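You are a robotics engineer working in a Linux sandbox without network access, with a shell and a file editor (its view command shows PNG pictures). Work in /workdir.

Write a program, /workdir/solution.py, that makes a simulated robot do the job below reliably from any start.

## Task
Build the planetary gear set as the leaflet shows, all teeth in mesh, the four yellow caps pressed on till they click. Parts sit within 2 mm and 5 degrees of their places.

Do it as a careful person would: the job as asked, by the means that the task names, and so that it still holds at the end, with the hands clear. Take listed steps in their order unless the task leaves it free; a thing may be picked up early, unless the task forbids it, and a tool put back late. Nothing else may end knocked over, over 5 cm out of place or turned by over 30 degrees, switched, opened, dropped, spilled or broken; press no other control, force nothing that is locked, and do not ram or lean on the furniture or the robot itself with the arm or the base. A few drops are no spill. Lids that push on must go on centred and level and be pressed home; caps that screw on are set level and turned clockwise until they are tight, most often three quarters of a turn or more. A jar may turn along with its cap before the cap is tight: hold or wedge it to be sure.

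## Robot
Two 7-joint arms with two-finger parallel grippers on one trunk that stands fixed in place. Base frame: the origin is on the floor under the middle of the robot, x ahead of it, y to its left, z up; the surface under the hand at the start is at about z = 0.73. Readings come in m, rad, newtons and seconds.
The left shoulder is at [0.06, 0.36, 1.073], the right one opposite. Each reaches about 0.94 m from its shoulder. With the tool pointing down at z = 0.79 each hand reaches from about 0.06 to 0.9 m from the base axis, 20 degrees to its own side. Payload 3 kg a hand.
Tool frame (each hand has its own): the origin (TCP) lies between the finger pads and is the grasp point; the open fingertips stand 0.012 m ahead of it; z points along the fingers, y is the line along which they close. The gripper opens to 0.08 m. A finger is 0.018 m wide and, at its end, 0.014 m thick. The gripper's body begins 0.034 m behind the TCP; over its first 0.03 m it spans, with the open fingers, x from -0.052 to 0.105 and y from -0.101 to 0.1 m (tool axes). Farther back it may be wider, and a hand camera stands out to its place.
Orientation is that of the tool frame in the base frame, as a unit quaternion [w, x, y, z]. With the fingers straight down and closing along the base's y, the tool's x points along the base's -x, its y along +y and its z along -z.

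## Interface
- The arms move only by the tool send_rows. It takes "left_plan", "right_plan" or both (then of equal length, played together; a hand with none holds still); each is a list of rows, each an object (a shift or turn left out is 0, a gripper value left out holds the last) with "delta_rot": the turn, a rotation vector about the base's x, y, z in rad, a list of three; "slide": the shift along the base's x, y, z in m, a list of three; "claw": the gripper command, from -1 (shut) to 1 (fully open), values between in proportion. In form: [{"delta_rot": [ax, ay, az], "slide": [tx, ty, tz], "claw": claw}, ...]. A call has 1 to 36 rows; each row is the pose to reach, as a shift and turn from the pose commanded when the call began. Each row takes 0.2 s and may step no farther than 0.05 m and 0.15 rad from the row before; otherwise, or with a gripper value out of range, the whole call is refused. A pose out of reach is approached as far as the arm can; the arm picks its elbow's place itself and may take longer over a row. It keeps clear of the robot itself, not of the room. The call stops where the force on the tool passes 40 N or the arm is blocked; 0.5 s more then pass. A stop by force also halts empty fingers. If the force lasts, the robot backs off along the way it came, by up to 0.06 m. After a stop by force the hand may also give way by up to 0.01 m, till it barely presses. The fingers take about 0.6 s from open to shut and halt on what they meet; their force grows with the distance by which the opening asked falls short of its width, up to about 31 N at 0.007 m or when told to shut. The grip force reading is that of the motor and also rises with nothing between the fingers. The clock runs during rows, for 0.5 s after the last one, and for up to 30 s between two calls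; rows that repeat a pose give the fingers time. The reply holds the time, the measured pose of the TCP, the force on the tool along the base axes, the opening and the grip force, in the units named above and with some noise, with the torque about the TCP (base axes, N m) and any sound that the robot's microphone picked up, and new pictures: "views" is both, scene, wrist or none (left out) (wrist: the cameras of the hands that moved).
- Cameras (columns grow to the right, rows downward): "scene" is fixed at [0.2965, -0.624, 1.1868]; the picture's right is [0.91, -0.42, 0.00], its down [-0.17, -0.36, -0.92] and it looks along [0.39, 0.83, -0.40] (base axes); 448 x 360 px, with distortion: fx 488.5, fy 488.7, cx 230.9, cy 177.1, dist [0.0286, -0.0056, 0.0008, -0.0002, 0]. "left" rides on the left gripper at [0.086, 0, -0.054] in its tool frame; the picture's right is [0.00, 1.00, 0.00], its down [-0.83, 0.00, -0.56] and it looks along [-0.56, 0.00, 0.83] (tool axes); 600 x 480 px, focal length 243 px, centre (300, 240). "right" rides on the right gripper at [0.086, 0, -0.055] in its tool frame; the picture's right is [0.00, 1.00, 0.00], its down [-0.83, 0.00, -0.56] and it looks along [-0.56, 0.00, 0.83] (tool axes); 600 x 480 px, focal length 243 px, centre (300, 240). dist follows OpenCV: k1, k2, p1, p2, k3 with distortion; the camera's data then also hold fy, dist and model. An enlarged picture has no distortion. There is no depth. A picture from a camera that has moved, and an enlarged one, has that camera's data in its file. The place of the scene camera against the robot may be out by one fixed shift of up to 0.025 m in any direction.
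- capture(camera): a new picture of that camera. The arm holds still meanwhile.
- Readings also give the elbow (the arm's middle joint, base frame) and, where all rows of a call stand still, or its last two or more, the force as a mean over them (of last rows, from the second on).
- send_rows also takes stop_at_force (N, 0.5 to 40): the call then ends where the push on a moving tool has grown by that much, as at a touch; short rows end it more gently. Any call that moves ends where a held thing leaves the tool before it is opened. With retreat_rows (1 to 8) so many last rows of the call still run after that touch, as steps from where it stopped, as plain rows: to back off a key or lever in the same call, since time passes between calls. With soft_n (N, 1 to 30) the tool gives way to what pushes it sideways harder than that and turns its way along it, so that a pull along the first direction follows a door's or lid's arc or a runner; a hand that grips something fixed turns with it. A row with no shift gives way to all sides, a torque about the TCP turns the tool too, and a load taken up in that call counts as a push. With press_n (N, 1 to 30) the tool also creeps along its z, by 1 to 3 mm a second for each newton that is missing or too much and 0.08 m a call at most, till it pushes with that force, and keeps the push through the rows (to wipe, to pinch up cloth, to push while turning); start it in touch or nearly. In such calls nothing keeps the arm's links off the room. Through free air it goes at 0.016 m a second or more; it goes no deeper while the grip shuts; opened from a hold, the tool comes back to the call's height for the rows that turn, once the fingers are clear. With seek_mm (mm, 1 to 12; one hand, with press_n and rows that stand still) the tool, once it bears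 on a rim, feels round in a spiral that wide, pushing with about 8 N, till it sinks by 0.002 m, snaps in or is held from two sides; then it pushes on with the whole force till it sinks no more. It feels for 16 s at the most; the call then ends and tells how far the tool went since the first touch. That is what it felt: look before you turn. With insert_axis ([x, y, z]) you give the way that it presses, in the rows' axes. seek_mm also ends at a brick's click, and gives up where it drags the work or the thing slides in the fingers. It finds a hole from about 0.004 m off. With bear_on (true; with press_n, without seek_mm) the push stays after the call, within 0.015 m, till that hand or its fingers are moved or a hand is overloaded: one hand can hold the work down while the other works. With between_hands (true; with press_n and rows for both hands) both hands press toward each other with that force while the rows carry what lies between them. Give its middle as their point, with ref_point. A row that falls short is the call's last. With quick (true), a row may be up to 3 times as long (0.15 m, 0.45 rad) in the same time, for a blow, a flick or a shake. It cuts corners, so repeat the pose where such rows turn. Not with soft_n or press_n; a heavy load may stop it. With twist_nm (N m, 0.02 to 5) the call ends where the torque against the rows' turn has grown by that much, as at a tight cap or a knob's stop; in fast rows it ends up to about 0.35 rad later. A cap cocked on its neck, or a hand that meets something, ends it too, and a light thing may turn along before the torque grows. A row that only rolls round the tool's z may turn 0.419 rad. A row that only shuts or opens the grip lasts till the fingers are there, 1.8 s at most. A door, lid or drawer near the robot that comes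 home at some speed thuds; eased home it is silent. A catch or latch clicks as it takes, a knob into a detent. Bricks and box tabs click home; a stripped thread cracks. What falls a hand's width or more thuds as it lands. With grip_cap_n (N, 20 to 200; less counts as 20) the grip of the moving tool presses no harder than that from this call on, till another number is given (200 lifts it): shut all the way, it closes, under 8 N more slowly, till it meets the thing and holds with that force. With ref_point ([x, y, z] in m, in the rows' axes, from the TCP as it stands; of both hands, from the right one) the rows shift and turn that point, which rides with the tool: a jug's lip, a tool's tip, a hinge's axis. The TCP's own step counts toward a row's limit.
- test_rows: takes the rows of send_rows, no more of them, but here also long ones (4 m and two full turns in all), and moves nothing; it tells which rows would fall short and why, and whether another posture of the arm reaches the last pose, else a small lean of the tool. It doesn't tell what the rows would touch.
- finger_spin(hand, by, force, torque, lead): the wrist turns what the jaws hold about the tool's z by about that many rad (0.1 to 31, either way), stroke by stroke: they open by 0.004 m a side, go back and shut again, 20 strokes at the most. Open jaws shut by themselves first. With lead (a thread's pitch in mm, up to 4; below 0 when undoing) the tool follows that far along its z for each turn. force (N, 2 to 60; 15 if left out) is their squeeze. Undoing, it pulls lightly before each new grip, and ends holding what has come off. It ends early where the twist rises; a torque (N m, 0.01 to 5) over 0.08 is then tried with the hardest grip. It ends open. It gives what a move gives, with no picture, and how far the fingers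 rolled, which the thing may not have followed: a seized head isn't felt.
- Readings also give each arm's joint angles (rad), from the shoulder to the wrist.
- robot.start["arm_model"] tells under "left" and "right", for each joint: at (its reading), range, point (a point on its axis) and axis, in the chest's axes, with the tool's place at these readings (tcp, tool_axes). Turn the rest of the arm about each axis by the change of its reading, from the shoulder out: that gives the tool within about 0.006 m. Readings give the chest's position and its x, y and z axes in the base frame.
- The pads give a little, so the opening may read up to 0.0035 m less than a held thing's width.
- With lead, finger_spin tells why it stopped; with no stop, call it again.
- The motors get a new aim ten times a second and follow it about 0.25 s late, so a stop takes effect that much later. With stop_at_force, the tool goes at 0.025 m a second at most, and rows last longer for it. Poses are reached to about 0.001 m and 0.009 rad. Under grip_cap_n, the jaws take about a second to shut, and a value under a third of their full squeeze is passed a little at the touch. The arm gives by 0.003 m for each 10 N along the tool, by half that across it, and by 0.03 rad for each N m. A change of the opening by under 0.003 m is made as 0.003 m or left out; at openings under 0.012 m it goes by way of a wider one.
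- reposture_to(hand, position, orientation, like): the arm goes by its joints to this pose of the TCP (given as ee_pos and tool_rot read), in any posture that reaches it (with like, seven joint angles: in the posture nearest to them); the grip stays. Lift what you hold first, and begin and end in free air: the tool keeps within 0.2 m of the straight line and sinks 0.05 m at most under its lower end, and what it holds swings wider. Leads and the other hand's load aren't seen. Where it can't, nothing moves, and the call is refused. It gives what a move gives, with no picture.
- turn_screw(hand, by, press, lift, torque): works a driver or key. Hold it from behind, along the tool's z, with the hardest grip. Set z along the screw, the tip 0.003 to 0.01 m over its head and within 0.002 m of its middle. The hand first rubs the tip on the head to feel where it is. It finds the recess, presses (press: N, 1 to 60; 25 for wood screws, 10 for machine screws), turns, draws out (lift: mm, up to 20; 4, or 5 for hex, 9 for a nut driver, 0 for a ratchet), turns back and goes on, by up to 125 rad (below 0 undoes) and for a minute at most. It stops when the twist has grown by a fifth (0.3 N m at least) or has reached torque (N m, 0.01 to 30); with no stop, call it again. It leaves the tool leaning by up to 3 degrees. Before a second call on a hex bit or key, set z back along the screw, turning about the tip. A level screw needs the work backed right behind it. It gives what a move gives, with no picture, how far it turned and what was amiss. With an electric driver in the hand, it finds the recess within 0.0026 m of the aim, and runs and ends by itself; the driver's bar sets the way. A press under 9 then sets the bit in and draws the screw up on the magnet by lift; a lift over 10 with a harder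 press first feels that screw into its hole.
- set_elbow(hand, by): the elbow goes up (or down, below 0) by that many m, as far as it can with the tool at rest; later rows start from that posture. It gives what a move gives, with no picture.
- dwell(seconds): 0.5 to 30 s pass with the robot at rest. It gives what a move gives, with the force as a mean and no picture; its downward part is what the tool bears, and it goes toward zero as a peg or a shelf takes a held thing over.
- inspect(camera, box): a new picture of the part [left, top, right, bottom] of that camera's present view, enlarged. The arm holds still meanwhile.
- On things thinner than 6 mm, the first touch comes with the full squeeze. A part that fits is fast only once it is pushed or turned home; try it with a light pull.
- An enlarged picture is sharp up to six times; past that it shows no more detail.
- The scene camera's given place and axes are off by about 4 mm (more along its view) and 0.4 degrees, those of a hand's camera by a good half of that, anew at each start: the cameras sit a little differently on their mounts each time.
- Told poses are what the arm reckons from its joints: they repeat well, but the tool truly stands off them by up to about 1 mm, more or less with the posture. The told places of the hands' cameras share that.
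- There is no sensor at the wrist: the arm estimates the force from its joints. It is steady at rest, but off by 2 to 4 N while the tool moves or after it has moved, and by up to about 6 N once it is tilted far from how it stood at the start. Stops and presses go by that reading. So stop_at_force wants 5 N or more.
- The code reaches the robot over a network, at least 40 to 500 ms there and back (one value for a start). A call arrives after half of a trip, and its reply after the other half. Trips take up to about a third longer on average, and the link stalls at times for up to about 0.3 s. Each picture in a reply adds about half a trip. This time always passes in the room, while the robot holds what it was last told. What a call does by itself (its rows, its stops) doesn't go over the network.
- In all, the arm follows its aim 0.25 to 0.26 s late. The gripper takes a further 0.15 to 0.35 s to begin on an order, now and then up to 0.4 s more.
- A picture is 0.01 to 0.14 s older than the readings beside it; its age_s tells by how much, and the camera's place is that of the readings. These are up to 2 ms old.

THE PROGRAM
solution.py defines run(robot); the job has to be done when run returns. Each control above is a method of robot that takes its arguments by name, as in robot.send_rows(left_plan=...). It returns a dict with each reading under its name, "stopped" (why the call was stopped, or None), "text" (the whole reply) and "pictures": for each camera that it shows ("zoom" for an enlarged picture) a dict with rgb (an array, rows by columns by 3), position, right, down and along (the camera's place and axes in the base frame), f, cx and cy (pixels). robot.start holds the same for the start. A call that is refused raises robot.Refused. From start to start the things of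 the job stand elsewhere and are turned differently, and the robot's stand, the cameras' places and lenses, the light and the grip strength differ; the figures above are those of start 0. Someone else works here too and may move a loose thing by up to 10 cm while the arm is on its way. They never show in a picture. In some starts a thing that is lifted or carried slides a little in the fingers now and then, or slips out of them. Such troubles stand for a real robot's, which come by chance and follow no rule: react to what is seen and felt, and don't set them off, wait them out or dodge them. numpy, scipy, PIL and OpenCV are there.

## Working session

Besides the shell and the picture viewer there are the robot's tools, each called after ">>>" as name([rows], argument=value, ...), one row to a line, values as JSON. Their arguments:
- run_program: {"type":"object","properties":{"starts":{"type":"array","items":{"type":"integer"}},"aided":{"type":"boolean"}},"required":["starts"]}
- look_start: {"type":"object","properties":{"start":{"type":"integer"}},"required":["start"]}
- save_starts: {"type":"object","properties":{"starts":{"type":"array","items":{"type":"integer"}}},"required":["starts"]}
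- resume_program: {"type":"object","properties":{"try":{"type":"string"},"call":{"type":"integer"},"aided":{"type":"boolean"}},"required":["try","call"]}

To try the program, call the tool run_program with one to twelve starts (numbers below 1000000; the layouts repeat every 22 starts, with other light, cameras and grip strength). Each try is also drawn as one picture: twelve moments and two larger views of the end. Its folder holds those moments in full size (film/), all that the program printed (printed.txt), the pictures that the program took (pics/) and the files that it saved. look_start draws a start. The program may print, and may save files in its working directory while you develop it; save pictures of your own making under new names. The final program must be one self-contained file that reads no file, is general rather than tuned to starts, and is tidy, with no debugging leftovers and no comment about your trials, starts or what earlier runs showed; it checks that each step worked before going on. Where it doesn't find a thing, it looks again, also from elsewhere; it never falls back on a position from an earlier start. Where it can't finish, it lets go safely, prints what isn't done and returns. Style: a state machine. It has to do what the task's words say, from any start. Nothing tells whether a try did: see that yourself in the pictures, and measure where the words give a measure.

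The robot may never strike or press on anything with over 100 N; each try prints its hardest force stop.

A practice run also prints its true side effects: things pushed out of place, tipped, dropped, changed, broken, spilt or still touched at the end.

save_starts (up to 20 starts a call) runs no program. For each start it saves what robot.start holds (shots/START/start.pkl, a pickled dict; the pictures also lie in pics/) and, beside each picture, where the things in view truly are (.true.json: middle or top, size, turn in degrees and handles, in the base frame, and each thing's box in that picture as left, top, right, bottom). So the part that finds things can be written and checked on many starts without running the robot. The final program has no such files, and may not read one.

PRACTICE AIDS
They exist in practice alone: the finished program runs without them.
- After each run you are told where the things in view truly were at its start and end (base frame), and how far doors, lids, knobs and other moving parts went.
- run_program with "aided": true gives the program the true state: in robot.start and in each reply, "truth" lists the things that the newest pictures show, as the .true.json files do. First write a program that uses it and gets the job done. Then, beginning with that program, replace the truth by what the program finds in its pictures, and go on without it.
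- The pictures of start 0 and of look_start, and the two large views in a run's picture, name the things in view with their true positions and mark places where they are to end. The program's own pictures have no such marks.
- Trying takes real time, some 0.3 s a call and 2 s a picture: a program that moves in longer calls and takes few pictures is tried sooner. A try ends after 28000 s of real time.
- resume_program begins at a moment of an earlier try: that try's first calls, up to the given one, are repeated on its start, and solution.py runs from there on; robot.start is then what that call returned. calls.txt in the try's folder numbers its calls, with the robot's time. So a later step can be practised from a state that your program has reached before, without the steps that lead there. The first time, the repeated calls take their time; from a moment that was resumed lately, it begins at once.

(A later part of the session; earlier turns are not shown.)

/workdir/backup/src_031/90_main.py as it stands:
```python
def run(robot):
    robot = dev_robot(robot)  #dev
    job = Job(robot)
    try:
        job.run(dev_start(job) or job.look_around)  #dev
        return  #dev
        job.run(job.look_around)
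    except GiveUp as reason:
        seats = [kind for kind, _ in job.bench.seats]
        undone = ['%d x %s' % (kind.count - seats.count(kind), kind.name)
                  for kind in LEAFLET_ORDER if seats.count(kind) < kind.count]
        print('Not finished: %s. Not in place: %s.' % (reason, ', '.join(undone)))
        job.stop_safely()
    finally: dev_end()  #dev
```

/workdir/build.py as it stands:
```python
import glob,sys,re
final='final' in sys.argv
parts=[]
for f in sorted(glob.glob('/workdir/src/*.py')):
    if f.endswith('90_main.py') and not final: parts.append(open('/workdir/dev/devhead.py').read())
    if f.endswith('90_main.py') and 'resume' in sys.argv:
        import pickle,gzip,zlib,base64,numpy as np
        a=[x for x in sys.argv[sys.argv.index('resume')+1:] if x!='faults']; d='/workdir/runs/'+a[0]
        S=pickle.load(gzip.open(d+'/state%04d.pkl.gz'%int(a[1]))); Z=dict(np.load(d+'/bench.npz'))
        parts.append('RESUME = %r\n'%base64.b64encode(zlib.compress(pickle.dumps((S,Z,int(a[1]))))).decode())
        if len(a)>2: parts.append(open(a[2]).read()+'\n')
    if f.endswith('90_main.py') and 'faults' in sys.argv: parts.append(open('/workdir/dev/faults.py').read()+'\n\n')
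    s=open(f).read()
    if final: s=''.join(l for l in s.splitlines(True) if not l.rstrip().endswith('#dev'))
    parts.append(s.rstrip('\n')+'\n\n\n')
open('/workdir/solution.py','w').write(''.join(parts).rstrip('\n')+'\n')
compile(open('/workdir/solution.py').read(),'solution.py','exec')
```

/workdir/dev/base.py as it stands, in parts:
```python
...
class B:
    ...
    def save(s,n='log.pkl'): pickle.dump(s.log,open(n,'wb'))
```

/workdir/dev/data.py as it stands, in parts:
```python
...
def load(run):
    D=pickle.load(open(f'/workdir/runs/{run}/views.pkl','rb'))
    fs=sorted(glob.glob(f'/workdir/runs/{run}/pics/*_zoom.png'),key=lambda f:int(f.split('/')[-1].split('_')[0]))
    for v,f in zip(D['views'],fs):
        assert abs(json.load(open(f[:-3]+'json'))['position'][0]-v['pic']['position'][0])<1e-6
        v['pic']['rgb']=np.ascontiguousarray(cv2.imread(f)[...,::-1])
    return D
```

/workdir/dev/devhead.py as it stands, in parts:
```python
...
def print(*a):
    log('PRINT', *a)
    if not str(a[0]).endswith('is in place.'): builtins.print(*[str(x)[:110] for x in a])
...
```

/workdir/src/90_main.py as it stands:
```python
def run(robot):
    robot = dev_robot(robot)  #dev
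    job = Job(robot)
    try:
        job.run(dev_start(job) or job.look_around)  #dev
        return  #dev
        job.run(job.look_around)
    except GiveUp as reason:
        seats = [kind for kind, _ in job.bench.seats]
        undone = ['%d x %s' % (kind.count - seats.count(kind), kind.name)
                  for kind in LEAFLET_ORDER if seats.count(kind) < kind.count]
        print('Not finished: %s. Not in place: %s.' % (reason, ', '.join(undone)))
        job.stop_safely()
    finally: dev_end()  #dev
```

>>> run_program(starts=[78,79,80,81,82,83,84,85,86,87,88,89])

```text
start 78: the program ran to its end; ended at 786 s after 466 calls; force stops 0; side effects: none; picture: runs/032_start78/film.png
truly, at the start (base frame, m): planet carrier middle [0.62, 0.085, 0.77], turned -90.0 degrees; thrust ring middle [0.588, 0.242, 0.749], turned -87.0 degrees; sun gear middle [0.659, 0.197, 0.751], turned 42.0 degrees; ring gear middle [0.542, 0.363, 0.754], turned 61.0 degrees; carrier plate middle [0.681, 0.385, 0.746], turned -62.0 degrees; pilot bearing middle [0.542, 0.2, 0.741], turned 106.0 degrees; flanged bush middle [0.846, -0.194, 0.739], turned -113.0 degrees; planet gear middle [0.723, -0.205, 0.746], turned -23.0 degrees; flanged bush middle [0.652, -0.062, 0.748], turned 87.0 degrees; planet gear middle [0.779, -0.11, 0.746], turned 5.0 degrees; flanged bush middle [0.562, -0.094, 0.748], turned -160.0 degrees; planet gear middle [0.605, -0.274, 0.746], turned -158.0 degrees; flanged bush middle [0.739, -0.28, 0.748], turned 52.0 degrees; planet gear middle [0.791, -0.191, 0.742], turned -58.0 degrees; retaining cap middle [0.66, -0.175, 0.745], turned 153.0 degrees; retaining cap middle [0.638, -0.23, 0.745], turned -4.0 degrees
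truly, at the end (base frame, m): planet carrier middle [0.62, 0.085, 0.77], turned -90.0 degrees; thrust ring middle [0.62, 0.085, 0.764], turned -128.0 degrees; sun gear middle [0.62, 0.085, 0.781], turned 86.0 degrees; ring gear middle [0.62, 0.085, 0.777], turned 18.0 degrees; carrier plate middle [0.62, 0.085, 0.788], turned -90.0 degrees; pilot bearing middle [0.62, 0.085, 0.802], turned 153.0 degrees; flanged bush middle [0.59, 0.085, 0.771], turned -121.0 degrees; planet gear middle [0.65, 0.085, 0.773], turned -35.0 degrees; flanged bush middle [0.65, 0.085, 0.771], turned 110.0 degrees; planet gear middle [0.62, 0.055, 0.773], turned 57.0 degrees; flanged bush middle [0.62, 0.055, 0.771], turned -110.0 degrees; planet gear middle [0.62, 0.115, 0.773], turned -73.0 degrees; flanged bush middle [0.62, 0.115, 0.771], turned 118.0 degrees; planet gear middle [0.591, 0.085, 0.773], turned -59.0 degrees; retaining cap middle [0.62, 0.055, 0.792], turned -137.0 degrees; retaining cap middle [0.59, 0.085, 0.792], turned -14.0 degrees
The thrust ring is in place.
The sun gear is in place.
The bush is in place.
The bush is in place.
The bush is in place.
The bush is in place.
The planet gear is in place.
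The planet gear is in place.
The planet gear is in place.
The planet gear is in place.
The ring gear is in place.
The carrier plate is in place.
The cap is in place.
The cap is in place.
The cap is in place.
The cap is in place.
The pilot bearing is in place.
The gear set is built.

start 79: the program ran to its end; ended at 714 s after 522 calls; force stops 0; side effects: none; picture: runs/032_start79/film.png
truly, at the start (base frame, m): planet carrier middle [0.744, -0.027, 0.77], turned -110.0 degrees; thrust ring middle [0.642, 0.146, 0.749], turned -88.0 degrees; sun gear middle [0.597, 0.204, 0.754], turned -147.0 degrees; ring gear middle [0.58, 0.295, 0.753], turned -180.0 degrees; carrier plate middle [0.789, 0.172, 0.746], turned -1.0 degrees; pilot bearing middle [0.685, 0.108, 0.742], turned 179.0 degrees; flanged bush middle [0.575, -0.165, 0.743], turned -162.0 degrees; planet gear middle [0.819, -0.415, 0.743], turned -53.0 degrees; flanged bush middle [0.81, -0.219, 0.748], turned 19.0 degrees; planet gear middle [0.732, -0.174, 0.746], turned 15.0 degrees; flanged bush middle [0.596, -0.254, 0.748], turned 138.0 degrees; planet gear middle [0.587, -0.373, 0.746], turned -175.0 degrees; flanged bush middle [0.678, -0.294, 0.748], turned 148.0 degrees; planet gear middle [0.727, -0.398, 0.746], turned -12.0 degrees; retaining cap middle [0.77, -0.443, 0.736], turned -58.0 degrees; retaining cap middle [0.795, -0.277, 0.745], turned 86.0 degrees
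truly, at the end (base frame, m): planet carrier middle [0.744, -0.027, 0.77], turned -110.0 degrees; thrust ring middle [0.744, -0.027, 0.764], turned -140.0 degrees; sun gear middle [0.744, -0.027, 0.781], turned 160.0 degrees; ring gear middle [0.743, -0.026, 0.777], turned -151.0 degrees; carrier plate middle [0.744, -0.026, 0.788], turned -20.0 degrees; pilot bearing middle [0.744, -0.027, 0.802], turned -125.0 degrees; flanged bush middle [0.716, -0.017, 0.771], turned -178.0 degrees; planet gear middle [0.716, -0.016, 0.773], turned -59.0 degrees; flanged bush middle [0.754, 0.002, 0.771], turned 63.0 degrees; planet gear middle [0.772, -0.036, 0.773], turned -7.0 degrees; flanged bush middle [0.772, -0.037, 0.771], turned 121.0 degrees; planet gear middle [0.754, 0.002, 0.773], turned -97.0 degrees; flanged bush middle [0.734, -0.055, 0.771], turned 162.0 degrees; planet gear middle [0.734, -0.055, 0.773], turned 57.0 degrees; retaining cap middle [0.716, -0.017, 0.792], turned -110.0 degrees; retaining cap middle [0.772, -0.037, 0.792], turned 64.0 degrees
The thrust ring is in place.
The sun gear is in place.
The bush is in place.
The bush is in place.
The bush is in place.
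The bush is in place.
The planet gear is in place.
Trouble: stopped in row 8 (right hand): the held thing left the tool; the commanded pose is now the measured one
The planet gear is in place.
The planet gear is in place.
The planet gear is in place.
The ring gear is in place.
The carrier plate is in place.
The cap is in place.
The cap is in place.
The cap is in place.
Trouble: stopped in row 26 (left hand): the held thing left the tool; the commanded pose is now the measured one
The cap is in place.
The pilot bearing is in place.
The gear set is built.

start 80: the program ran to its end; ended at 746 s after 488 calls; force stops 0; side effects: none; picture: runs/032_start80/film.png
truly, at the start (base frame, m): planet carrier middle [0.589, 0.033, 0.77], turned 88.0 degrees; thrust ring middle [0.59, 0.19, 0.749], turned -90.0 degrees; sun gear middle [0.581, 0.44, 0.75], turned 149.0 degrees; ring gear middle [0.703, 0.279, 0.754], turned -87.0 degrees; carrier plate middle [0.756, 0.156, 0.746], turned 114.0 degrees; pilot bearing middle [0.537, 0.206, 0.743], turned -138.0 degrees; flanged bush middle [0.595, -0.199, 0.748], turned -59.0 degrees; planet gear middle [0.533, -0.29, 0.743], turned -139.0 degrees; flanged bush middle [0.63, -0.365, 0.739], turned 7.0 degrees; planet gear middle [0.538, -0.088, 0.743], turned -69.0 degrees; flanged bush middle [0.659, -0.193, 0.748], turned -117.0 degrees; planet gear middle [0.785, -0.296, 0.744], turned 171.0 degrees; flanged bush middle [0.725, -0.268, 0.748], turned -172.0 degrees; planet gear middle [0.66, -0.319, 0.746], turned -90.0 degrees; retaining cap middle [0.752, -0.369, 0.736], turned -35.0 degrees; retaining cap middle [0.621, -0.282, 0.745], turned 94.0 degrees
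truly, at the end (base frame, m): planet carrier middle [0.589, 0.033, 0.77], turned 88.0 degrees; thrust ring middle [0.589, 0.033, 0.764], turned -130.0 degrees; sun gear middle [0.589, 0.033, 0.781], turned 18.0 degrees; ring gear middle [0.589, 0.032, 0.777], turned -115.0 degrees; carrier plate middle [0.589, 0.033, 0.788], turned 88.0 degrees; pilot bearing middle [0.589, 0.033, 0.802], turned 175.0 degrees; flanged bush middle [0.588, 0.003, 0.771], turned 1.0 degrees; planet gear middle [0.59, 0.063, 0.773], turned -49.0 degrees; planet gear middle [0.588, 0.003, 0.773], turned 28.0 degrees; flanged bush middle [0.619, 0.032, 0.771], turned -119.0 degrees; planet gear middle [0.559, 0.034, 0.773], turned 171.0 degrees; flanged bush middle [0.59, 0.063, 0.771], turned -91.0 degrees; planet gear middle [0.619, 0.032, 0.773], turned -88.0 degrees; retaining cap middle [0.588, 0.003, 0.792], turned 144.0 degrees; retaining cap middle [0.559, 0.034, 0.792], turned 75.0 degrees; retaining cap middle [0.59, 0.063, 0.792], turned -127.0 degrees
The thrust ring is in place.
The sun gear is in place.
The bush is in place.
The bush is in place.
The bush is in place.
The bush is in place.
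The planet gear is in place.
The planet gear is in place.
The planet gear is in place.
The planet gear is in place.
The ring gear is in place.
The carrier plate is in place.
The cap is in place.
The cap is in place.
The cap is in place.
The cap is in place.
The pilot bearing is in place.
The gear set is built.

start 81: the program ran to its end; ended at 798 s after 568 calls; force stops 0; side effects: none; picture: runs/032_start81/film.png
truly, at the start (base frame, m): planet carrier middle [0.653, 0.057, 0.77], turned 86.0 degrees; thrust ring middle [0.59, 0.24, 0.749], turned -90.0 degrees; sun gear middle [0.527, 0.346, 0.751], turned 63.0 degrees; ring gear middle [0.726, 0.406, 0.754], turned 150.0 degrees; carrier plate middle [0.69, 0.247, 0.746], turned -80.0 degrees; pilot bearing middle [0.557, 0.418, 0.744], turned 30.0 degrees; flanged bush middle [0.571, -0.082, 0.748], turned 126.0 degrees; planet gear middle [0.532, -0.194, 0.743], turned -129.0 degrees; flanged bush middle [0.546, -0.131, 0.748], turned -128.0 degrees; planet gear middle [0.774, -0.057, 0.746], turned 80.0 degrees; flanged bush middle [0.615, -0.183, 0.748], turned -178.0 degrees; planet gear middle [0.726, -0.197, 0.746], turned 167.0 degrees; flanged bush middle [0.691, -0.318, 0.739], turned -30.0 degrees; planet gear middle [0.713, -0.124, 0.746], turned 135.0 degrees; retaining cap middle [0.667, -0.161, 0.745], turned 119.0 degrees; retaining cap middle [0.558, -0.317, 0.736], turned 12.0 degrees
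truly, at the end (base frame, m): planet carrier middle [0.653, 0.057, 0.77], turned 86.0 degrees; thrust ring middle [0.653, 0.057, 0.764], turned -132.0 degrees; sun gear middle [0.653, 0.057, 0.781], turned 42.0 degrees; ring gear middle [0.653, 0.057, 0.777], turned 127.0 degrees; carrier plate middle [0.653, 0.057, 0.788], turned -94.0 degrees; pilot bearing middle [0.653, 0.057, 0.802], turned -20.0 degrees; flanged bush middle [0.683, 0.055, 0.771], turned 76.0 degrees; planet gear middle [0.623, 0.06, 0.773], turned -144.0 degrees; flanged bush middle [0.623, 0.059, 0.771], turned -130.0 degrees; planet gear middle [0.655, 0.087, 0.773], turned 176.0 degrees; flanged bush middle [0.655, 0.087, 0.771], turned -128.0 degrees; planet gear middle [0.682, 0.055, 0.773], turned 162.0 degrees; flanged bush middle [0.651, 0.028, 0.771], turned -67.0 degrees; planet gear middle [0.651, 0.028, 0.773], turned 148.0 degrees; retaining cap middle [0.683, 0.055, 0.792], turned 103.0 degrees; retaining cap middle [0.623, 0.059, 0.792], turned 96.0 degrees
The thrust ring is in place.
Trouble: the sun gear has left the fingers
The sun gear is in place.
Trouble: stopped in row 1 (right hand): the held thing left the tool; the commanded pose is now the measured one
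The bush is in place.
The bush is in place.
The bush is in place.
The bush is in place.
The planet gear is in place.
Trouble: stopped in row 5 (right hand): the held thing left the tool; the commanded pose is now the measured one
The planet gear is in place.
The planet gear is in place.
The planet gear is in place.
Trouble: the fingers did not close on the ring gear as planned
The ring gear is in place.
The carrier plate is in place.
The cap is in place.
The cap is in place.
The cap is in place.
The cap is in place.
The pilot bearing is in place.
The gear set is built.

start 82: the program ran to its end; ended at 840 s after 510 calls; force stops 0; side effects: none; picture: runs/032_start82/film.png
truly, at the start (base frame, m): planet carrier middle [0.609, 0.011, 0.77], turned 88.0 degrees; thrust ring middle [0.59, 0.195, 0.749], turned -92.0 degrees; sun gear middle [0.55, 0.418, 0.754], turned -112.0 degrees; ring gear middle [0.716, 0.391, 0.754], turned 21.0 degrees; carrier plate middle [0.729, 0.187, 0.746], turned 50.0 degrees; pilot bearing middle [0.536, 0.334, 0.741], turned 120.0 degrees; flanged bush middle [0.544, -0.118, 0.748], turned -169.0 degrees; planet gear middle [0.622, -0.223, 0.746], turned -56.0 degrees; flanged bush middle [0.679, -0.276, 0.748], turned -23.0 degrees; planet gear middle [0.682, -0.198, 0.746], turned -157.0 degrees; flanged bush middle [0.53, -0.229, 0.739], turned -81.0 degrees; planet gear middle [0.784, -0.195, 0.745], turned -98.0 degrees; flanged bush middle [0.707, -0.351, 0.748], turned -17.0 degrees; planet gear middle [0.768, -0.353, 0.746], turned 67.0 degrees; retaining cap middle [0.548, -0.159, 0.745], turned -71.0 degrees; retaining cap middle [0.546, -0.368, 0.736], turned -144.0 degrees
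truly, at the end (base frame, m): planet carrier middle [0.609, 0.011, 0.77], turned 88.0 degrees; thrust ring middle [0.609, 0.012, 0.764], turned -119.0 degrees; sun gear middle [0.609, 0.011, 0.781], turned -160.0 degrees; ring gear middle [0.61, 0.012, 0.777], turned -26.0 degrees; carrier plate middle [0.609, 0.011, 0.788], turned -2.0 degrees; pilot bearing middle [0.609, 0.011, 0.802], turned 81.0 degrees; flanged bush middle [0.608, -0.019, 0.771], turned -121.0 degrees; planet gear middle [0.639, 0.011, 0.773], turned -14.0 degrees; planet gear middle [0.61, 0.041, 0.773], turned -79.0 degrees; planet gear middle [0.579, 0.012, 0.773], turned -65.0 degrees; planet gear middle [0.609, -0.019, 0.773], turned 154.0 degrees; retaining cap middle [0.608, -0.019, 0.792], turned -13.0 degrees; retaining cap middle [0.579, 0.012, 0.792], turned -49.0 degrees; retaining cap middle [0.61, 0.041, 0.792], turned -106.0 degrees; retaining cap middle [0.639, 0.01, 0.792], turned 34.0 degrees; yellow test lead middle [0.653, -0.43, 0.733]
The thrust ring is in place.
The sun gear is in place.
The bush is in place.
The bush is in place.
The bush is in place.
The bush is in place.
The planet gear is in place.
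Trouble: stopped in row 7 (right hand): the held thing left the tool; the commanded pose is now the measured one
The planet gear is in place.
The planet gear is in place.
The planet gear is in place.
The ring gear is in place.
The carrier plate is in place.
The cap is in place.
The cap is in place.
The cap is in place.
The cap is in place.
The pilot bearing is in place.
The gear set is built.

start 83: the program ran to its end; ended at 1031 s after 669 calls; force stops 0; side effects: none; picture: runs/032_start83/film.png
truly, at the start (base frame, m): planet carrier middle [0.67, 0.085, 0.77], turned -90.0 degrees; thrust ring middle [0.64, 0.24, 0.749], turned -90.0 degrees; sun gear middle [0.653, 0.376, 0.754], turned -175.0 degrees; ring gear middle [0.831, 0.444, 0.751], turned -84.0 degrees; carrier plate middle [0.791, 0.218, 0.746], turned 2.0 degrees; pilot bearing middle [0.802, 0.312, 0.744], turned 12.0 degrees; flanged bush middle [0.622, -0.328, 0.738], turned 4.0 degrees; planet gear middle [0.74, -0.029, 0.744], turned -116.0 degrees; flanged bush middle [0.779, -0.233, 0.748], turned -81.0 degrees; planet gear middle [0.741, -0.148, 0.746], turned 100.0 degrees; flanged bush middle [0.697, -0.193, 0.748], turned -96.0 degrees; planet gear middle [0.838, -0.194, 0.743], turned 67.0 degrees; flanged bush middle [0.595, -0.081, 0.748], turned 107.0 degrees; planet gear middle [0.601, -0.165, 0.746], turned 177.0 degrees; retaining cap middle [0.805, -0.277, 0.745], turned 30.0 degrees; retaining cap middle [0.801, -0.007, 0.736], turned -180.0 degrees
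truly, at the end (base frame, m): planet carrier middle [0.67, 0.085, 0.77], turned -90.0 degrees; thrust ring middle [0.67, 0.085, 0.764], turned -129.0 degrees; sun gear middle [0.67, 0.085, 0.781], turned 131.0 degrees; ring gear middle [0.67, 0.086, 0.777], turned -146.0 degrees; carrier plate middle [0.67, 0.085, 0.788], turned 0.0 degrees; pilot bearing middle [0.67, 0.085, 0.802], turned -23.0 degrees; planet gear middle [0.67, 0.115, 0.773], turned -99.0 degrees; flanged bush middle [0.7, 0.085, 0.771], turned -86.0 degrees; planet gear middle [0.7, 0.086, 0.773], turned 45.0 degrees; flanged bush middle [0.67, 0.115, 0.771], turned -37.0 degrees; planet gear middle [0.67, 0.056, 0.773], turned -148.0 degrees; flanged bush middle [0.67, 0.056, 0.771], turned 152.0 degrees; planet gear middle [0.64, 0.086, 0.773], turned 170.0 degrees; retaining cap middle [0.7, 0.085, 0.792], turned 29.0 degrees; retaining cap middle [0.64, 0.085, 0.792], turned 97.0 degrees; retaining cap middle [0.67, 0.055, 0.792], turned -42.0 degrees
The thrust ring is in place.
The sun gear is in place.
The bush is in place.
The bush is in place.
The bush is in place.
The bush is in place.
The planet gear is in place.
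The planet gear is in place.
The planet gear is in place.
The planet gear is in place.
The ring gear is in place.
The carrier plate is in place.
The cap is in place.
The cap is in place.
The cap is in place.
The cap is in place.
The pilot bearing is in place.
The gear set is built.

start 84: the program ran to its end; ended at 791 s after 512 calls; force stops 0; side effects: none; picture: runs/032_start84/film.png
truly, at the start (base frame, m): planet carrier middle [0.62, 0.185, 0.77], turned -90.0 degrees; thrust ring middle [0.59, 0.34, 0.749], turned -90.0 degrees; sun gear middle [0.528, 0.324, 0.751], turned 143.0 degrees; ring gear middle [0.788, 0.483, 0.753], turned -124.0 degrees; carrier plate middle [0.726, 0.33, 0.746], turned -33.0 degrees; pilot bearing middle [0.572, 0.547, 0.744], turned 85.0 degrees; flanged bush middle [0.629, -0.038, 0.748], turned 77.0 degrees; planet gear middle [0.548, -0.076, 0.746], turned 178.0 degrees; flanged bush middle [0.69, -0.229, 0.738], turned -177.0 degrees; planet gear middle [0.786, 0.047, 0.743], turned -138.0 degrees; flanged bush middle [0.791, -0.122, 0.743], turned -149.0 degrees; planet gear middle [0.687, -0.098, 0.746], turned -70.0 degrees; flanged bush middle [0.63, -0.127, 0.748], turned -179.0 degrees; planet gear middle [0.534, -0.138, 0.743], turned 15.0 degrees; retaining cap middle [0.673, 0.079, 0.736], turned -176.0 degrees; retaining cap middle [0.648, -0.17, 0.745], turned 57.0 degrees
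truly, at the end (base frame, m): planet carrier middle [0.62, 0.185, 0.77], turned -90.0 degrees; thrust ring middle [0.62, 0.185, 0.764], turned -129.0 degrees; sun gear middle [0.62, 0.185, 0.781], turned 112.0 degrees; ring gear middle [0.621, 0.185, 0.777], turned -163.0 degrees; carrier plate middle [0.62, 0.185, 0.788], turned -91.0 degrees; pilot bearing middle [0.62, 0.185, 0.802], turned 22.0 degrees; flanged bush middle [0.65, 0.185, 0.771], turned 95.0 degrees; planet gear middle [0.62, 0.215, 0.773], turned 130.0 degrees; flanged bush middle [0.59, 0.185, 0.771], turned 74.0 degrees; planet gear middle [0.62, 0.155, 0.773], turned -152.0 degrees; flanged bush middle [0.62, 0.155, 0.771], turned 175.0 degrees; planet gear middle [0.65, 0.185, 0.773], turned -36.0 degrees; flanged bush middle [0.62, 0.215, 0.771], turned 147.0 degrees; planet gear middle [0.59, 0.185, 0.773], turned 15.0 degrees; retaining cap middle [0.59, 0.185, 0.792], turned -82.0 degrees; retaining cap middle [0.62, 0.215, 0.792], turned 7.0 degrees
The thrust ring is in place.
The sun gear is in place.
The bush is in place.
The bush is in place.
The bush is in place.
The bush is in place.
The planet gear is in place.
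The planet gear is in place.
The planet gear is in place.
The planet gear is in place.
The ring gear is in place.
The carrier plate is in place.
The cap is in place.
The cap is in place.
The cap is in place.
The cap is in place.
The pilot bearing is in place.
The gear set is built.

start 85: the program ran to its end; ended at 926 s after 515 calls; force stops 0; side effects: none; picture: runs/032_start85/film.png
truly, at the start (base frame, m): planet carrier middle [0.67, 0.212, 0.77], turned -175.0 degrees; thrust ring middle [0.59, 0.34, 0.749], turned -90.0 degrees; sun gear middle [0.79, 0.518, 0.751], turned -41.0 degrees; ring gear middle [0.678, 0.526, 0.754], turned -95.0 degrees; carrier plate middle [0.719, 0.387, 0.746], turned -40.0 degrees; pilot bearing middle [0.55, 0.499, 0.744], turned -29.0 degrees; flanged bush middle [0.626, -0.221, 0.743], turned -60.0 degrees; planet gear middle [0.524, -0.1, 0.742], turned 111.0 degrees; flanged bush middle [0.619, 0.019, 0.748], turned 50.0 degrees; planet gear middle [0.755, -0.19, 0.746], turned -98.0 degrees; flanged bush middle [0.766, -0.09, 0.748], turned 127.0 degrees; planet gear middle [0.706, 0.014, 0.746], turned -111.0 degrees; flanged bush middle [0.631, -0.092, 0.748], turned 93.0 degrees; planet gear middle [0.586, -0.093, 0.746], turned -94.0 degrees; retaining cap middle [0.788, -0.024, 0.736], turned -113.0 degrees; retaining cap middle [0.544, -0.147, 0.745], turned 0.0 degrees
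truly, at the end (base frame, m): planet carrier middle [0.67, 0.212, 0.77], turned -175.0 degrees; thrust ring middle [0.67, 0.212, 0.764], turned -124.0 degrees; sun gear middle [0.67, 0.212, 0.781], turned -86.0 degrees; ring gear middle [0.67, 0.213, 0.777], turned 177.0 degrees; carrier plate middle [0.67, 0.212, 0.788], turned -85.0 degrees; pilot bearing middle [0.67, 0.212, 0.802], turned -76.0 degrees; planet gear middle [0.64, 0.21, 0.773], turned 121.0 degrees; flanged bush middle [0.7, 0.215, 0.771], turned 71.0 degrees; planet gear middle [0.668, 0.242, 0.773], turned -120.0 degrees; flanged bush middle [0.667, 0.242, 0.771], turned 107.0 degrees; planet gear middle [0.673, 0.183, 0.773], turned -174.0 degrees; flanged bush middle [0.673, 0.183, 0.771], turned 61.0 degrees; planet gear middle [0.7, 0.215, 0.773], turned -57.0 degrees; retaining cap middle [0.64, 0.209, 0.792], turned -24.0 degrees; retaining cap middle [0.7, 0.215, 0.792], turned -131.0 degrees; retaining cap middle [0.667, 0.242, 0.792], turned 117.0 degrees
The thrust ring is in place.
The sun gear is in place.
The bush is in place.
The bush is in place.
The bush is in place.
The bush is in place.
The planet gear is in place.
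The planet gear is in place.
The planet gear is in place.
The planet gear is in place.
Trouble: the fingers did not close on the ring gear as planned
The ring gear is in place.
The carrier plate is in place.
The cap is in place.
The cap is in place.
The cap is in place.
The cap is in place.
The pilot bearing is in place.
The gear set is built.

start 86: the program ran to its end; ended at 663 s after 473 calls; force stops 0; side effects: none; picture: runs/032_start86/film.png
truly, at the start (base frame, m): planet carrier middle [0.601, 0.136, 0.77], turned -172.0 degrees; thrust ring middle [0.59, 0.29, 0.749], turned -90.0 degrees; sun gear middle [0.523, 0.303, 0.75], turned 140.0 degrees; ring gear middle [0.788, 0.498, 0.751], turned 75.0 degrees; carrier plate middle [0.728, 0.343, 0.746], turned 85.0 degrees; pilot bearing middle [0.556, 0.412, 0.744], turned -62.0 degrees; flanged bush middle [0.765, -0.1, 0.748], turned 165.0 degrees; planet gear middle [0.703, -0.244, 0.746], turned 127.0 degrees; flanged bush middle [0.726, -0.097, 0.748], turned -124.0 degrees; planet gear middle [0.612, -0.015, 0.746], turned 145.0 degrees; flanged bush middle [0.775, -0.029, 0.748], turned 153.0 degrees; planet gear middle [0.53, -0.109, 0.742], turned -33.0 degrees; flanged bush middle [0.617, -0.175, 0.748], turned 100.0 degrees; planet gear middle [0.622, -0.265, 0.742], turned -90.0 degrees; retaining cap middle [0.63, -0.21, 0.745], turned -123.0 degrees; retaining cap middle [0.696, 0.03, 0.736], turned 45.0 degrees
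truly, at the end (base frame, m): planet carrier middle [0.601, 0.136, 0.77], turned -172.0 degrees; thrust ring middle [0.601, 0.136, 0.764], turned -119.0 degrees; sun gear middle [0.601, 0.136, 0.781], turned 106.0 degrees; ring gear middle [0.601, 0.136, 0.777], turned 30.0 degrees; carrier plate middle [0.601, 0.136, 0.788], turned 8.0 degrees; pilot bearing middle [0.601, 0.136, 0.802], turned -101.0 degrees; flanged bush middle [0.571, 0.132, 0.771], turned 165.0 degrees; planet gear middle [0.63, 0.14, 0.773], turned 142.0 degrees; flanged bush middle [0.597, 0.166, 0.771], turned -144.0 degrees; planet gear middle [0.605, 0.107, 0.773], turned 102.0 degrees; flanged bush middle [0.605, 0.106, 0.771], turned -146.0 degrees; planet gear middle [0.572, 0.132, 0.773], turned -15.0 degrees; flanged bush middle [0.631, 0.14, 0.771], turned 104.0 degrees; planet gear middle [0.597, 0.166, 0.773], turned -76.0 degrees; retaining cap middle [0.605, 0.106, 0.792], turned -40.0 degrees; retaining cap middle [0.571, 0.132, 0.792], turned -35.0 degrees
The thrust ring is in place.
The sun gear is in place.
The bush is in place.
The bush is in place.
The bush is in place.
The bush is in place.
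The planet gear is in place.
The planet gear is in place.
The planet gear is in place.
The planet gear is in place.
The ring gear is in place.
The carrier plate is in place.
The cap is in place.
The cap is in place.
The cap is in place.
The cap is in place.
The pilot bearing is in place.
The gear set is built.

start 87: the program ran to its end; ended at 731 s after 512 calls; force stops 0; side effects: none; picture: runs/032_start87/film.png
truly, at the start (base frame, m): planet carrier middle [0.577, 0.177, 0.77], turned -179.0 degrees; thrust ring middle [0.589, 0.312, 0.749], turned -94.0 degrees; sun gear middle [0.527, 0.319, 0.751], turned -168.0 degrees; ring gear middle [0.794, 0.496, 0.752], turned -71.0 degrees; carrier plate middle [0.701, 0.299, 0.746], turned 91.0 degrees; pilot bearing middle [0.592, 0.407, 0.744], turned 35.0 degrees; flanged bush middle [0.513, -0.186, 0.738], turned 80.0 degrees; planet gear middle [0.581, 0.072, 0.742], turned 178.0 degrees; flanged bush middle [0.747, -0.055, 0.748], turned 26.0 degrees; planet gear middle [0.584, -0.214, 0.744], turned -178.0 degrees; flanged bush middle [0.616, -0.129, 0.748], turned -7.0 degrees; planet gear middle [0.789, 0.098, 0.737], turned -101.0 degrees; flanged bush middle [0.692, -0.066, 0.748], turned -1.0 degrees; planet gear middle [0.523, -0.06, 0.743], turned 35.0 degrees; retaining cap middle [0.79, -0.146, 0.736], turned -120.0 degrees; retaining cap middle [0.663, 0.046, 0.745], turned 66.0 degrees
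truly, at the end (base frame, m): planet carrier middle [0.577, 0.177, 0.77], turned -179.0 degrees; thrust ring middle [0.577, 0.177, 0.764], turned -151.0 degrees; sun gear middle [0.577, 0.177, 0.781], turned 156.0 degrees; ring gear middle [0.577, 0.177, 0.777], turned -121.0 degrees; carrier plate middle [0.577, 0.177, 0.788], turned 91.0 degrees; pilot bearing middle [0.577, 0.177, 0.802], turned -10.0 degrees; flanged bush middle [0.547, 0.177, 0.771], turned 135.0 degrees; planet gear middle [0.578, 0.148, 0.773], turned 158.0 degrees; flanged bush middle [0.576, 0.207, 0.771], turned -2.0 degrees; planet gear middle [0.547, 0.177, 0.773], turned 95.0 degrees; flanged bush middle [0.607, 0.178, 0.771], turned 22.0 degrees; planet gear middle [0.607, 0.178, 0.773], turned -112.0 degrees; flanged bush middle [0.577, 0.147, 0.771], turned -40.0 degrees; planet gear middle [0.577, 0.207, 0.773], turned -48.0 degrees; retaining cap middle [0.576, 0.207, 0.792], turned 144.0 degrees; retaining cap middle [0.607, 0.178, 0.792], turned 95.0 degrees
The thrust ring is in place.
The sun gear is in place.
The bush is in place.
The bush is in place.
The bush is in place.
The bush is in place.
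The planet gear is in place.
The planet gear is in place.
The planet gear is in place.
The planet gear is in place.
The ring gear is in place.
The carrier plate is in place.
The cap is in place.
The cap is in place.
The cap is in place.
The cap is in place.
The pilot bearing is in place.
The gear set is built.

start 88: the program ran to its end; ended at 823 s after 529 calls; force stops 0; side effects: none; picture: runs/032_start88/film.png
truly, at the start (base frame, m): planet carrier middle [0.707, 0.18, 0.77], turned -84.0 degrees; thrust ring middle [0.636, 0.339, 0.749], turned -87.0 degrees; sun gear middle [0.605, 0.588, 0.75], turned 36.0 degrees; ring gear middle [0.786, 0.506, 0.754], turned 96.0 degrees; carrier plate middle [0.792, 0.345, 0.746], turned 98.0 degrees; pilot bearing middle [0.577, 0.516, 0.744], turned 129.0 degrees; flanged bush middle [0.821, 0.04, 0.748], turned 78.0 degrees; planet gear middle [0.627, 0.059, 0.746], turned -87.0 degrees; flanged bush middle [0.672, -0.07, 0.748], turned 6.0 degrees; planet gear middle [0.827, -0.017, 0.746], turned 111.0 degrees; flanged bush middle [0.576, -0.116, 0.739], turned -18.0 degrees; planet gear middle [0.811, -0.12, 0.746], turned -20.0 degrees; flanged bush middle [0.74, -0.218, 0.739], turned 175.0 degrees; planet gear middle [0.76, 0.07, 0.744], turned -171.0 degrees; retaining cap middle [0.752, -0.022, 0.745], turned 95.0 degrees; retaining cap middle [0.763, -0.149, 0.745], turned -30.0 degrees
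truly, at the end (base frame, m): planet carrier middle [0.707, 0.18, 0.77], turned -84.0 degrees; thrust ring middle [0.707, 0.18, 0.764], turned -120.0 degrees; sun gear middle [0.707, 0.18, 0.781], turned -81.0 degrees; ring gear middle [0.707, 0.181, 0.777], turned 46.0 degrees; carrier plate middle [0.707, 0.18, 0.788], turned 96.0 degrees; pilot bearing middle [0.707, 0.18, 0.802], turned 76.0 degrees; flanged bush middle [0.737, 0.184, 0.771], turned 107.0 degrees; planet gear middle [0.711, 0.151, 0.773], turned -151.0 degrees; flanged bush middle [0.677, 0.177, 0.771], turned 72.0 degrees; planet gear middle [0.704, 0.21, 0.773], turned 80.0 degrees; flanged bush middle [0.711, 0.151, 0.771], turned 70.0 degrees; planet gear middle [0.736, 0.184, 0.773], turned 42.0 degrees; flanged bush middle [0.704, 0.21, 0.771], turned 108.0 degrees; planet gear middle [0.678, 0.177, 0.773], turned 118.0 degrees; retaining cap middle [0.704, 0.21, 0.792], turned 43.0 degrees; retaining cap middle [0.737, 0.184, 0.792], turned 35.0 degrees
The thrust ring is in place.
The sun gear is in place.
Trouble: the fingers did not close on the bush as planned
The bush is in place.
The bush is in place.
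The bush is in place.
The bush is in place.
The planet gear is in place.
The planet gear is in place.
The planet gear is in place.
The planet gear is in place.
The ring gear is in place.
The carrier plate is in place.
The cap is in place.
The cap is in place.
The cap is in place.
The cap is in place.
The pilot bearing is in place.
The gear set is built.

start 89: the program ran to its end; ended at 319 s after 212 calls; force stops 0; side effects: none; picture: runs/032_start89/film.png
truly, at the start (base frame, m): planet carrier middle [0.67, 0.085, 0.77], turned -90.0 degrees; thrust ring middle [0.641, 0.241, 0.749], turned -89.0 degrees; sun gear middle [0.715, 0.192, 0.75], turned 103.0 degrees; ring gear middle [0.811, 0.421, 0.754], turned 1.0 degrees; carrier plate middle [0.804, 0.292, 0.746], turned -100.0 degrees; pilot bearing middle [0.583, 0.393, 0.742], turned -57.0 degrees; flanged bush middle [0.822, -0.269, 0.748], turned 14.0 degrees; planet gear middle [0.579, -0.098, 0.742], turned 127.0 degrees; flanged bush middle [0.792, -0.057, 0.748], turned 2.0 degrees; planet gear middle [0.576, -0.251, 0.742], turned -105.0 degrees; flanged bush middle [0.758, -0.226, 0.748], turned -166.0 degrees; planet gear middle [0.591, -0.028, 0.743], turned 83.0 degrees; flanged bush middle [0.827, -0.155, 0.748], turned 27.0 degrees; planet gear middle [0.723, -0.299, 0.746], turned -104.0 degrees; retaining cap middle [0.605, -0.339, 0.736], turned -59.0 degrees; retaining cap middle [0.757, -0.077, 0.745], turned -36.0 degrees
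truly, at the end (base frame, m): planet carrier middle [0.67, 0.085, 0.77], turned -90.0 degrees; thrust ring middle [0.67, 0.085, 0.764], turned -129.0 degrees; sun gear middle [0.67, 0.085, 0.781], turned 135.0 degrees; ring gear middle [0.811, 0.421, 0.754], turned 1.0 degrees; carrier plate middle [0.804, 0.292, 0.746], turned -100.0 degrees; pilot bearing middle [0.583, 0.393, 0.742], turned -57.0 degrees; flanged bush middle [0.822, -0.269, 0.748], turned 14.0 degrees; planet gear middle [0.579, -0.098, 0.742], turned 127.0 degrees; flanged bush middle [0.792, -0.057, 0.748], turned 2.0 degrees; planet gear middle [0.508, -0.205, 0.737], turned -96.0 degrees; flanged bush middle [0.76, -0.226, 0.748], turned -166.0 degrees; planet gear middle [0.591, -0.028, 0.743], turned 83.0 degrees; flanged bush middle [0.827, -0.155, 0.748], turned 27.0 degrees; planet gear middle [0.723, -0.299, 0.746], turned -104.0 degrees; retaining cap middle [0.605, -0.339, 0.736], turned -59.0 degrees; retaining cap middle [0.757, -0.077, 0.745], turned -36.0 degrees
The thrust ring is in place.
The sun gear is in place.
Not finished: there is no room to put the bush down. Not in place: 4 x bush, 4 x planet gear, 1 x ring gear, 1 x carrier plate, 4 x cap, 1 x pilot bearing.
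```

```bash
cd /workdir; ls runs/032_start89 | head; ls runs/032_start89/pics | tail -12; tail -45 runs/032_start89/calls.txt | cut -c1-260
```

```text
calls.txt
film
film.png
pics
printed.txt
solution.py
220_zoom.json
220_zoom.png
223_zoom.json
223_zoom.png
225_zoom.json
225_zoom.png
230_zoom.json
230_zoom.png
235_zoom.json
235_zoom.png
241_zoom.json
241_zoom.png
168 253.4 s send_rows
169 253.4 s inspect
170 253.7 s test_rows
171 255.8 s send_rows
172 255.9 s inspect
173 257.0 s send_rows
174 257.0 s inspect
175 258.2 s send_rows
176 258.2 s inspect
177 263.0 s send_rows
178 264.6 s send_rows
179 267.4 s send_rows
180 267.4 s inspect
181 270.2 s test_rows
182 272.6 s send_rows
183 273.9 s send_rows
184 273.9 s inspect
185 274.8 s send_rows
186 277.1 s send_rows
187 278.1 s send_rows
188 279.3 s send_rows
189 279.3 s inspect
190 279.6 s test_rows
191 282.8 s send_rows
192 282.9 s inspect
193 284.3 s send_rows
194 284.4 s inspect
195 289.2 s send_rows
196 290.4 s send_rows
197 292.9 s send_rows
198 293.0 s inspect
199 298.7 s send_rows
200 298.8 s test_rows
201 302.5 s send_rows
202 303.8 s send_rows
203 303.9 s inspect
204 304.8 s send_rows
205 306.7 s send_rows
206 307.9 s send_rows
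207 309.1 s send_rows
208 309.1 s inspect
209 311.8 s send_rows
210 312.8 s send_rows
211 314.6 s send_rows
212 318.6 s send_rows
```

View /workdir/runs/032_start89/film.png

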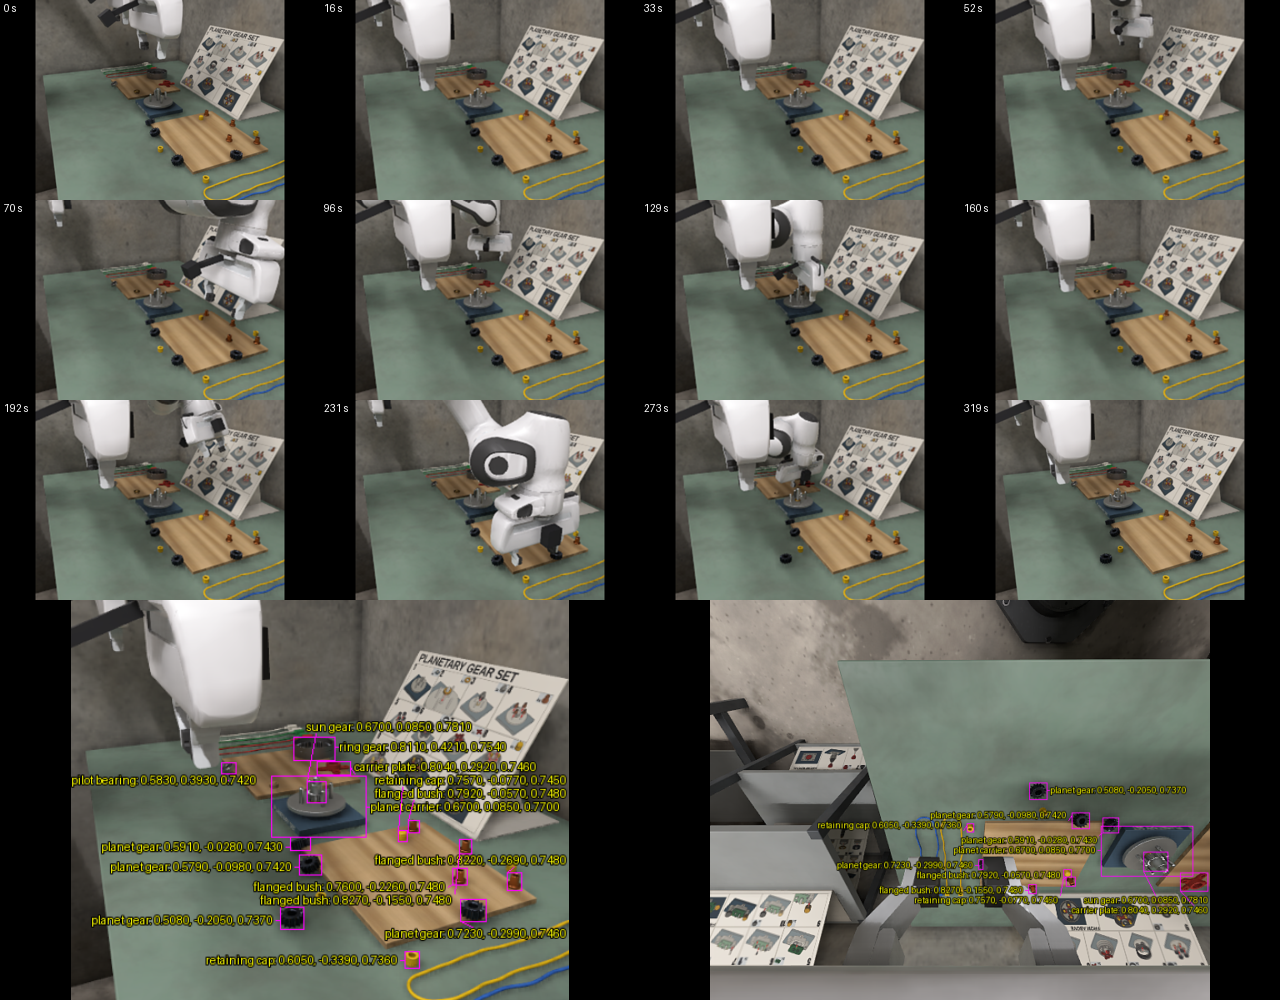

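```bash
cd /workdir; python3 - <<'E'
from PIL import Image
import json
ims=[Image.open('runs/032_start89/pics/%s_zoom.png'%n).convert('RGB').resize((600,480)) for n in (235,241)]
o=Image.new('RGB',(1200,480))
for i,m in enumerate(ims): o.paste(m,(600*i,0))
o.save('dev/o1.png')
print(json.load(open('runs/032_start89/pics/241_zoom.json')))
E
python3 build.py; echo built
```

```text
{'position': [0.7454, -0.3167, 0.8251], 'right': [-0.9878, 0.1559, 0.0027], 'down': [0.1223, 0.764, 0.6335], 'along': [0.0966, 0.6261, -0.7738], 'f': 1216.9, 'cx': 275.0, 'cy': -165.0, 'age_s': 0.019}
built
```

View /workdir/dev/o1.png

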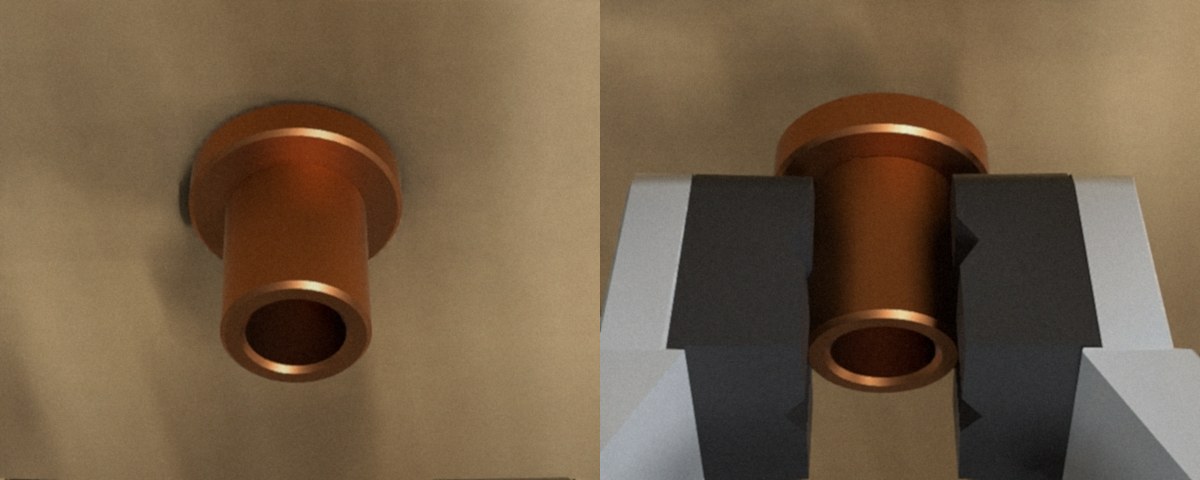

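>>> run_program(starts=[89])

```text
start 89: the program ran to its end; ended at 923 s after 649 calls; force stops 0; side effects: none; picture: runs/033_start89/film.png
truly, at the start (base frame, m): planet carrier middle [0.67, 0.085, 0.77], turned -90.0 degrees; thrust ring middle [0.641, 0.241, 0.749], turned -89.0 degrees; sun gear middle [0.715, 0.192, 0.75], turned 103.0 degrees; ring gear middle [0.811, 0.421, 0.754], turned 1.0 degrees; carrier plate middle [0.804, 0.292, 0.746], turned -100.0 degrees; pilot bearing middle [0.583, 0.393, 0.742], turned -57.0 degrees; flanged bush middle [0.822, -0.269, 0.748], turned 14.0 degrees; planet gear middle [0.579, -0.098, 0.742], turned 127.0 degrees; flanged bush middle [0.792, -0.057, 0.748], turned 2.0 degrees; planet gear middle [0.576, -0.251, 0.742], turned -105.0 degrees; flanged bush middle [0.758, -0.226, 0.748], turned -166.0 degrees; planet gear middle [0.591, -0.028, 0.743], turned 83.0 degrees; flanged bush middle [0.827, -0.155, 0.748], turned 27.0 degrees; planet gear middle [0.723, -0.299, 0.746], turned -104.0 degrees; retaining cap middle [0.605, -0.339, 0.736], turned -59.0 degrees; retaining cap middle [0.757, -0.077, 0.745], turned -36.0 degrees
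truly, at the end (base frame, m): planet carrier middle [0.67, 0.085, 0.77], turned -90.0 degrees; thrust ring middle [0.67, 0.085, 0.764], turned -123.0 degrees; sun gear middle [0.67, 0.085, 0.781], turned 130.0 degrees; ring gear middle [0.671, 0.086, 0.777], turned -39.0 degrees; carrier plate middle [0.67, 0.085, 0.788], turned 180.0 degrees; pilot bearing middle [0.67, 0.085, 0.802], turned -87.0 degrees; flanged bush middle [0.67, 0.055, 0.771], turned 83.0 degrees; planet gear middle [0.64, 0.085, 0.773], turned 120.0 degrees; flanged bush middle [0.67, 0.115, 0.771], turned 61.0 degrees; planet gear middle [0.671, 0.055, 0.773], turned -18.0 degrees; flanged bush middle [0.7, 0.085, 0.771], turned -169.0 degrees; planet gear middle [0.67, 0.115, 0.773], turned 82.0 degrees; flanged bush middle [0.64, 0.085, 0.771], turned 12.0 degrees; planet gear middle [0.701, 0.085, 0.773], turned -109.0 degrees; retaining cap middle [0.67, 0.055, 0.792], turned -96.0 degrees; retaining cap middle [0.7, 0.085, 0.792], turned -57.0 degrees
The gear set is built.
```

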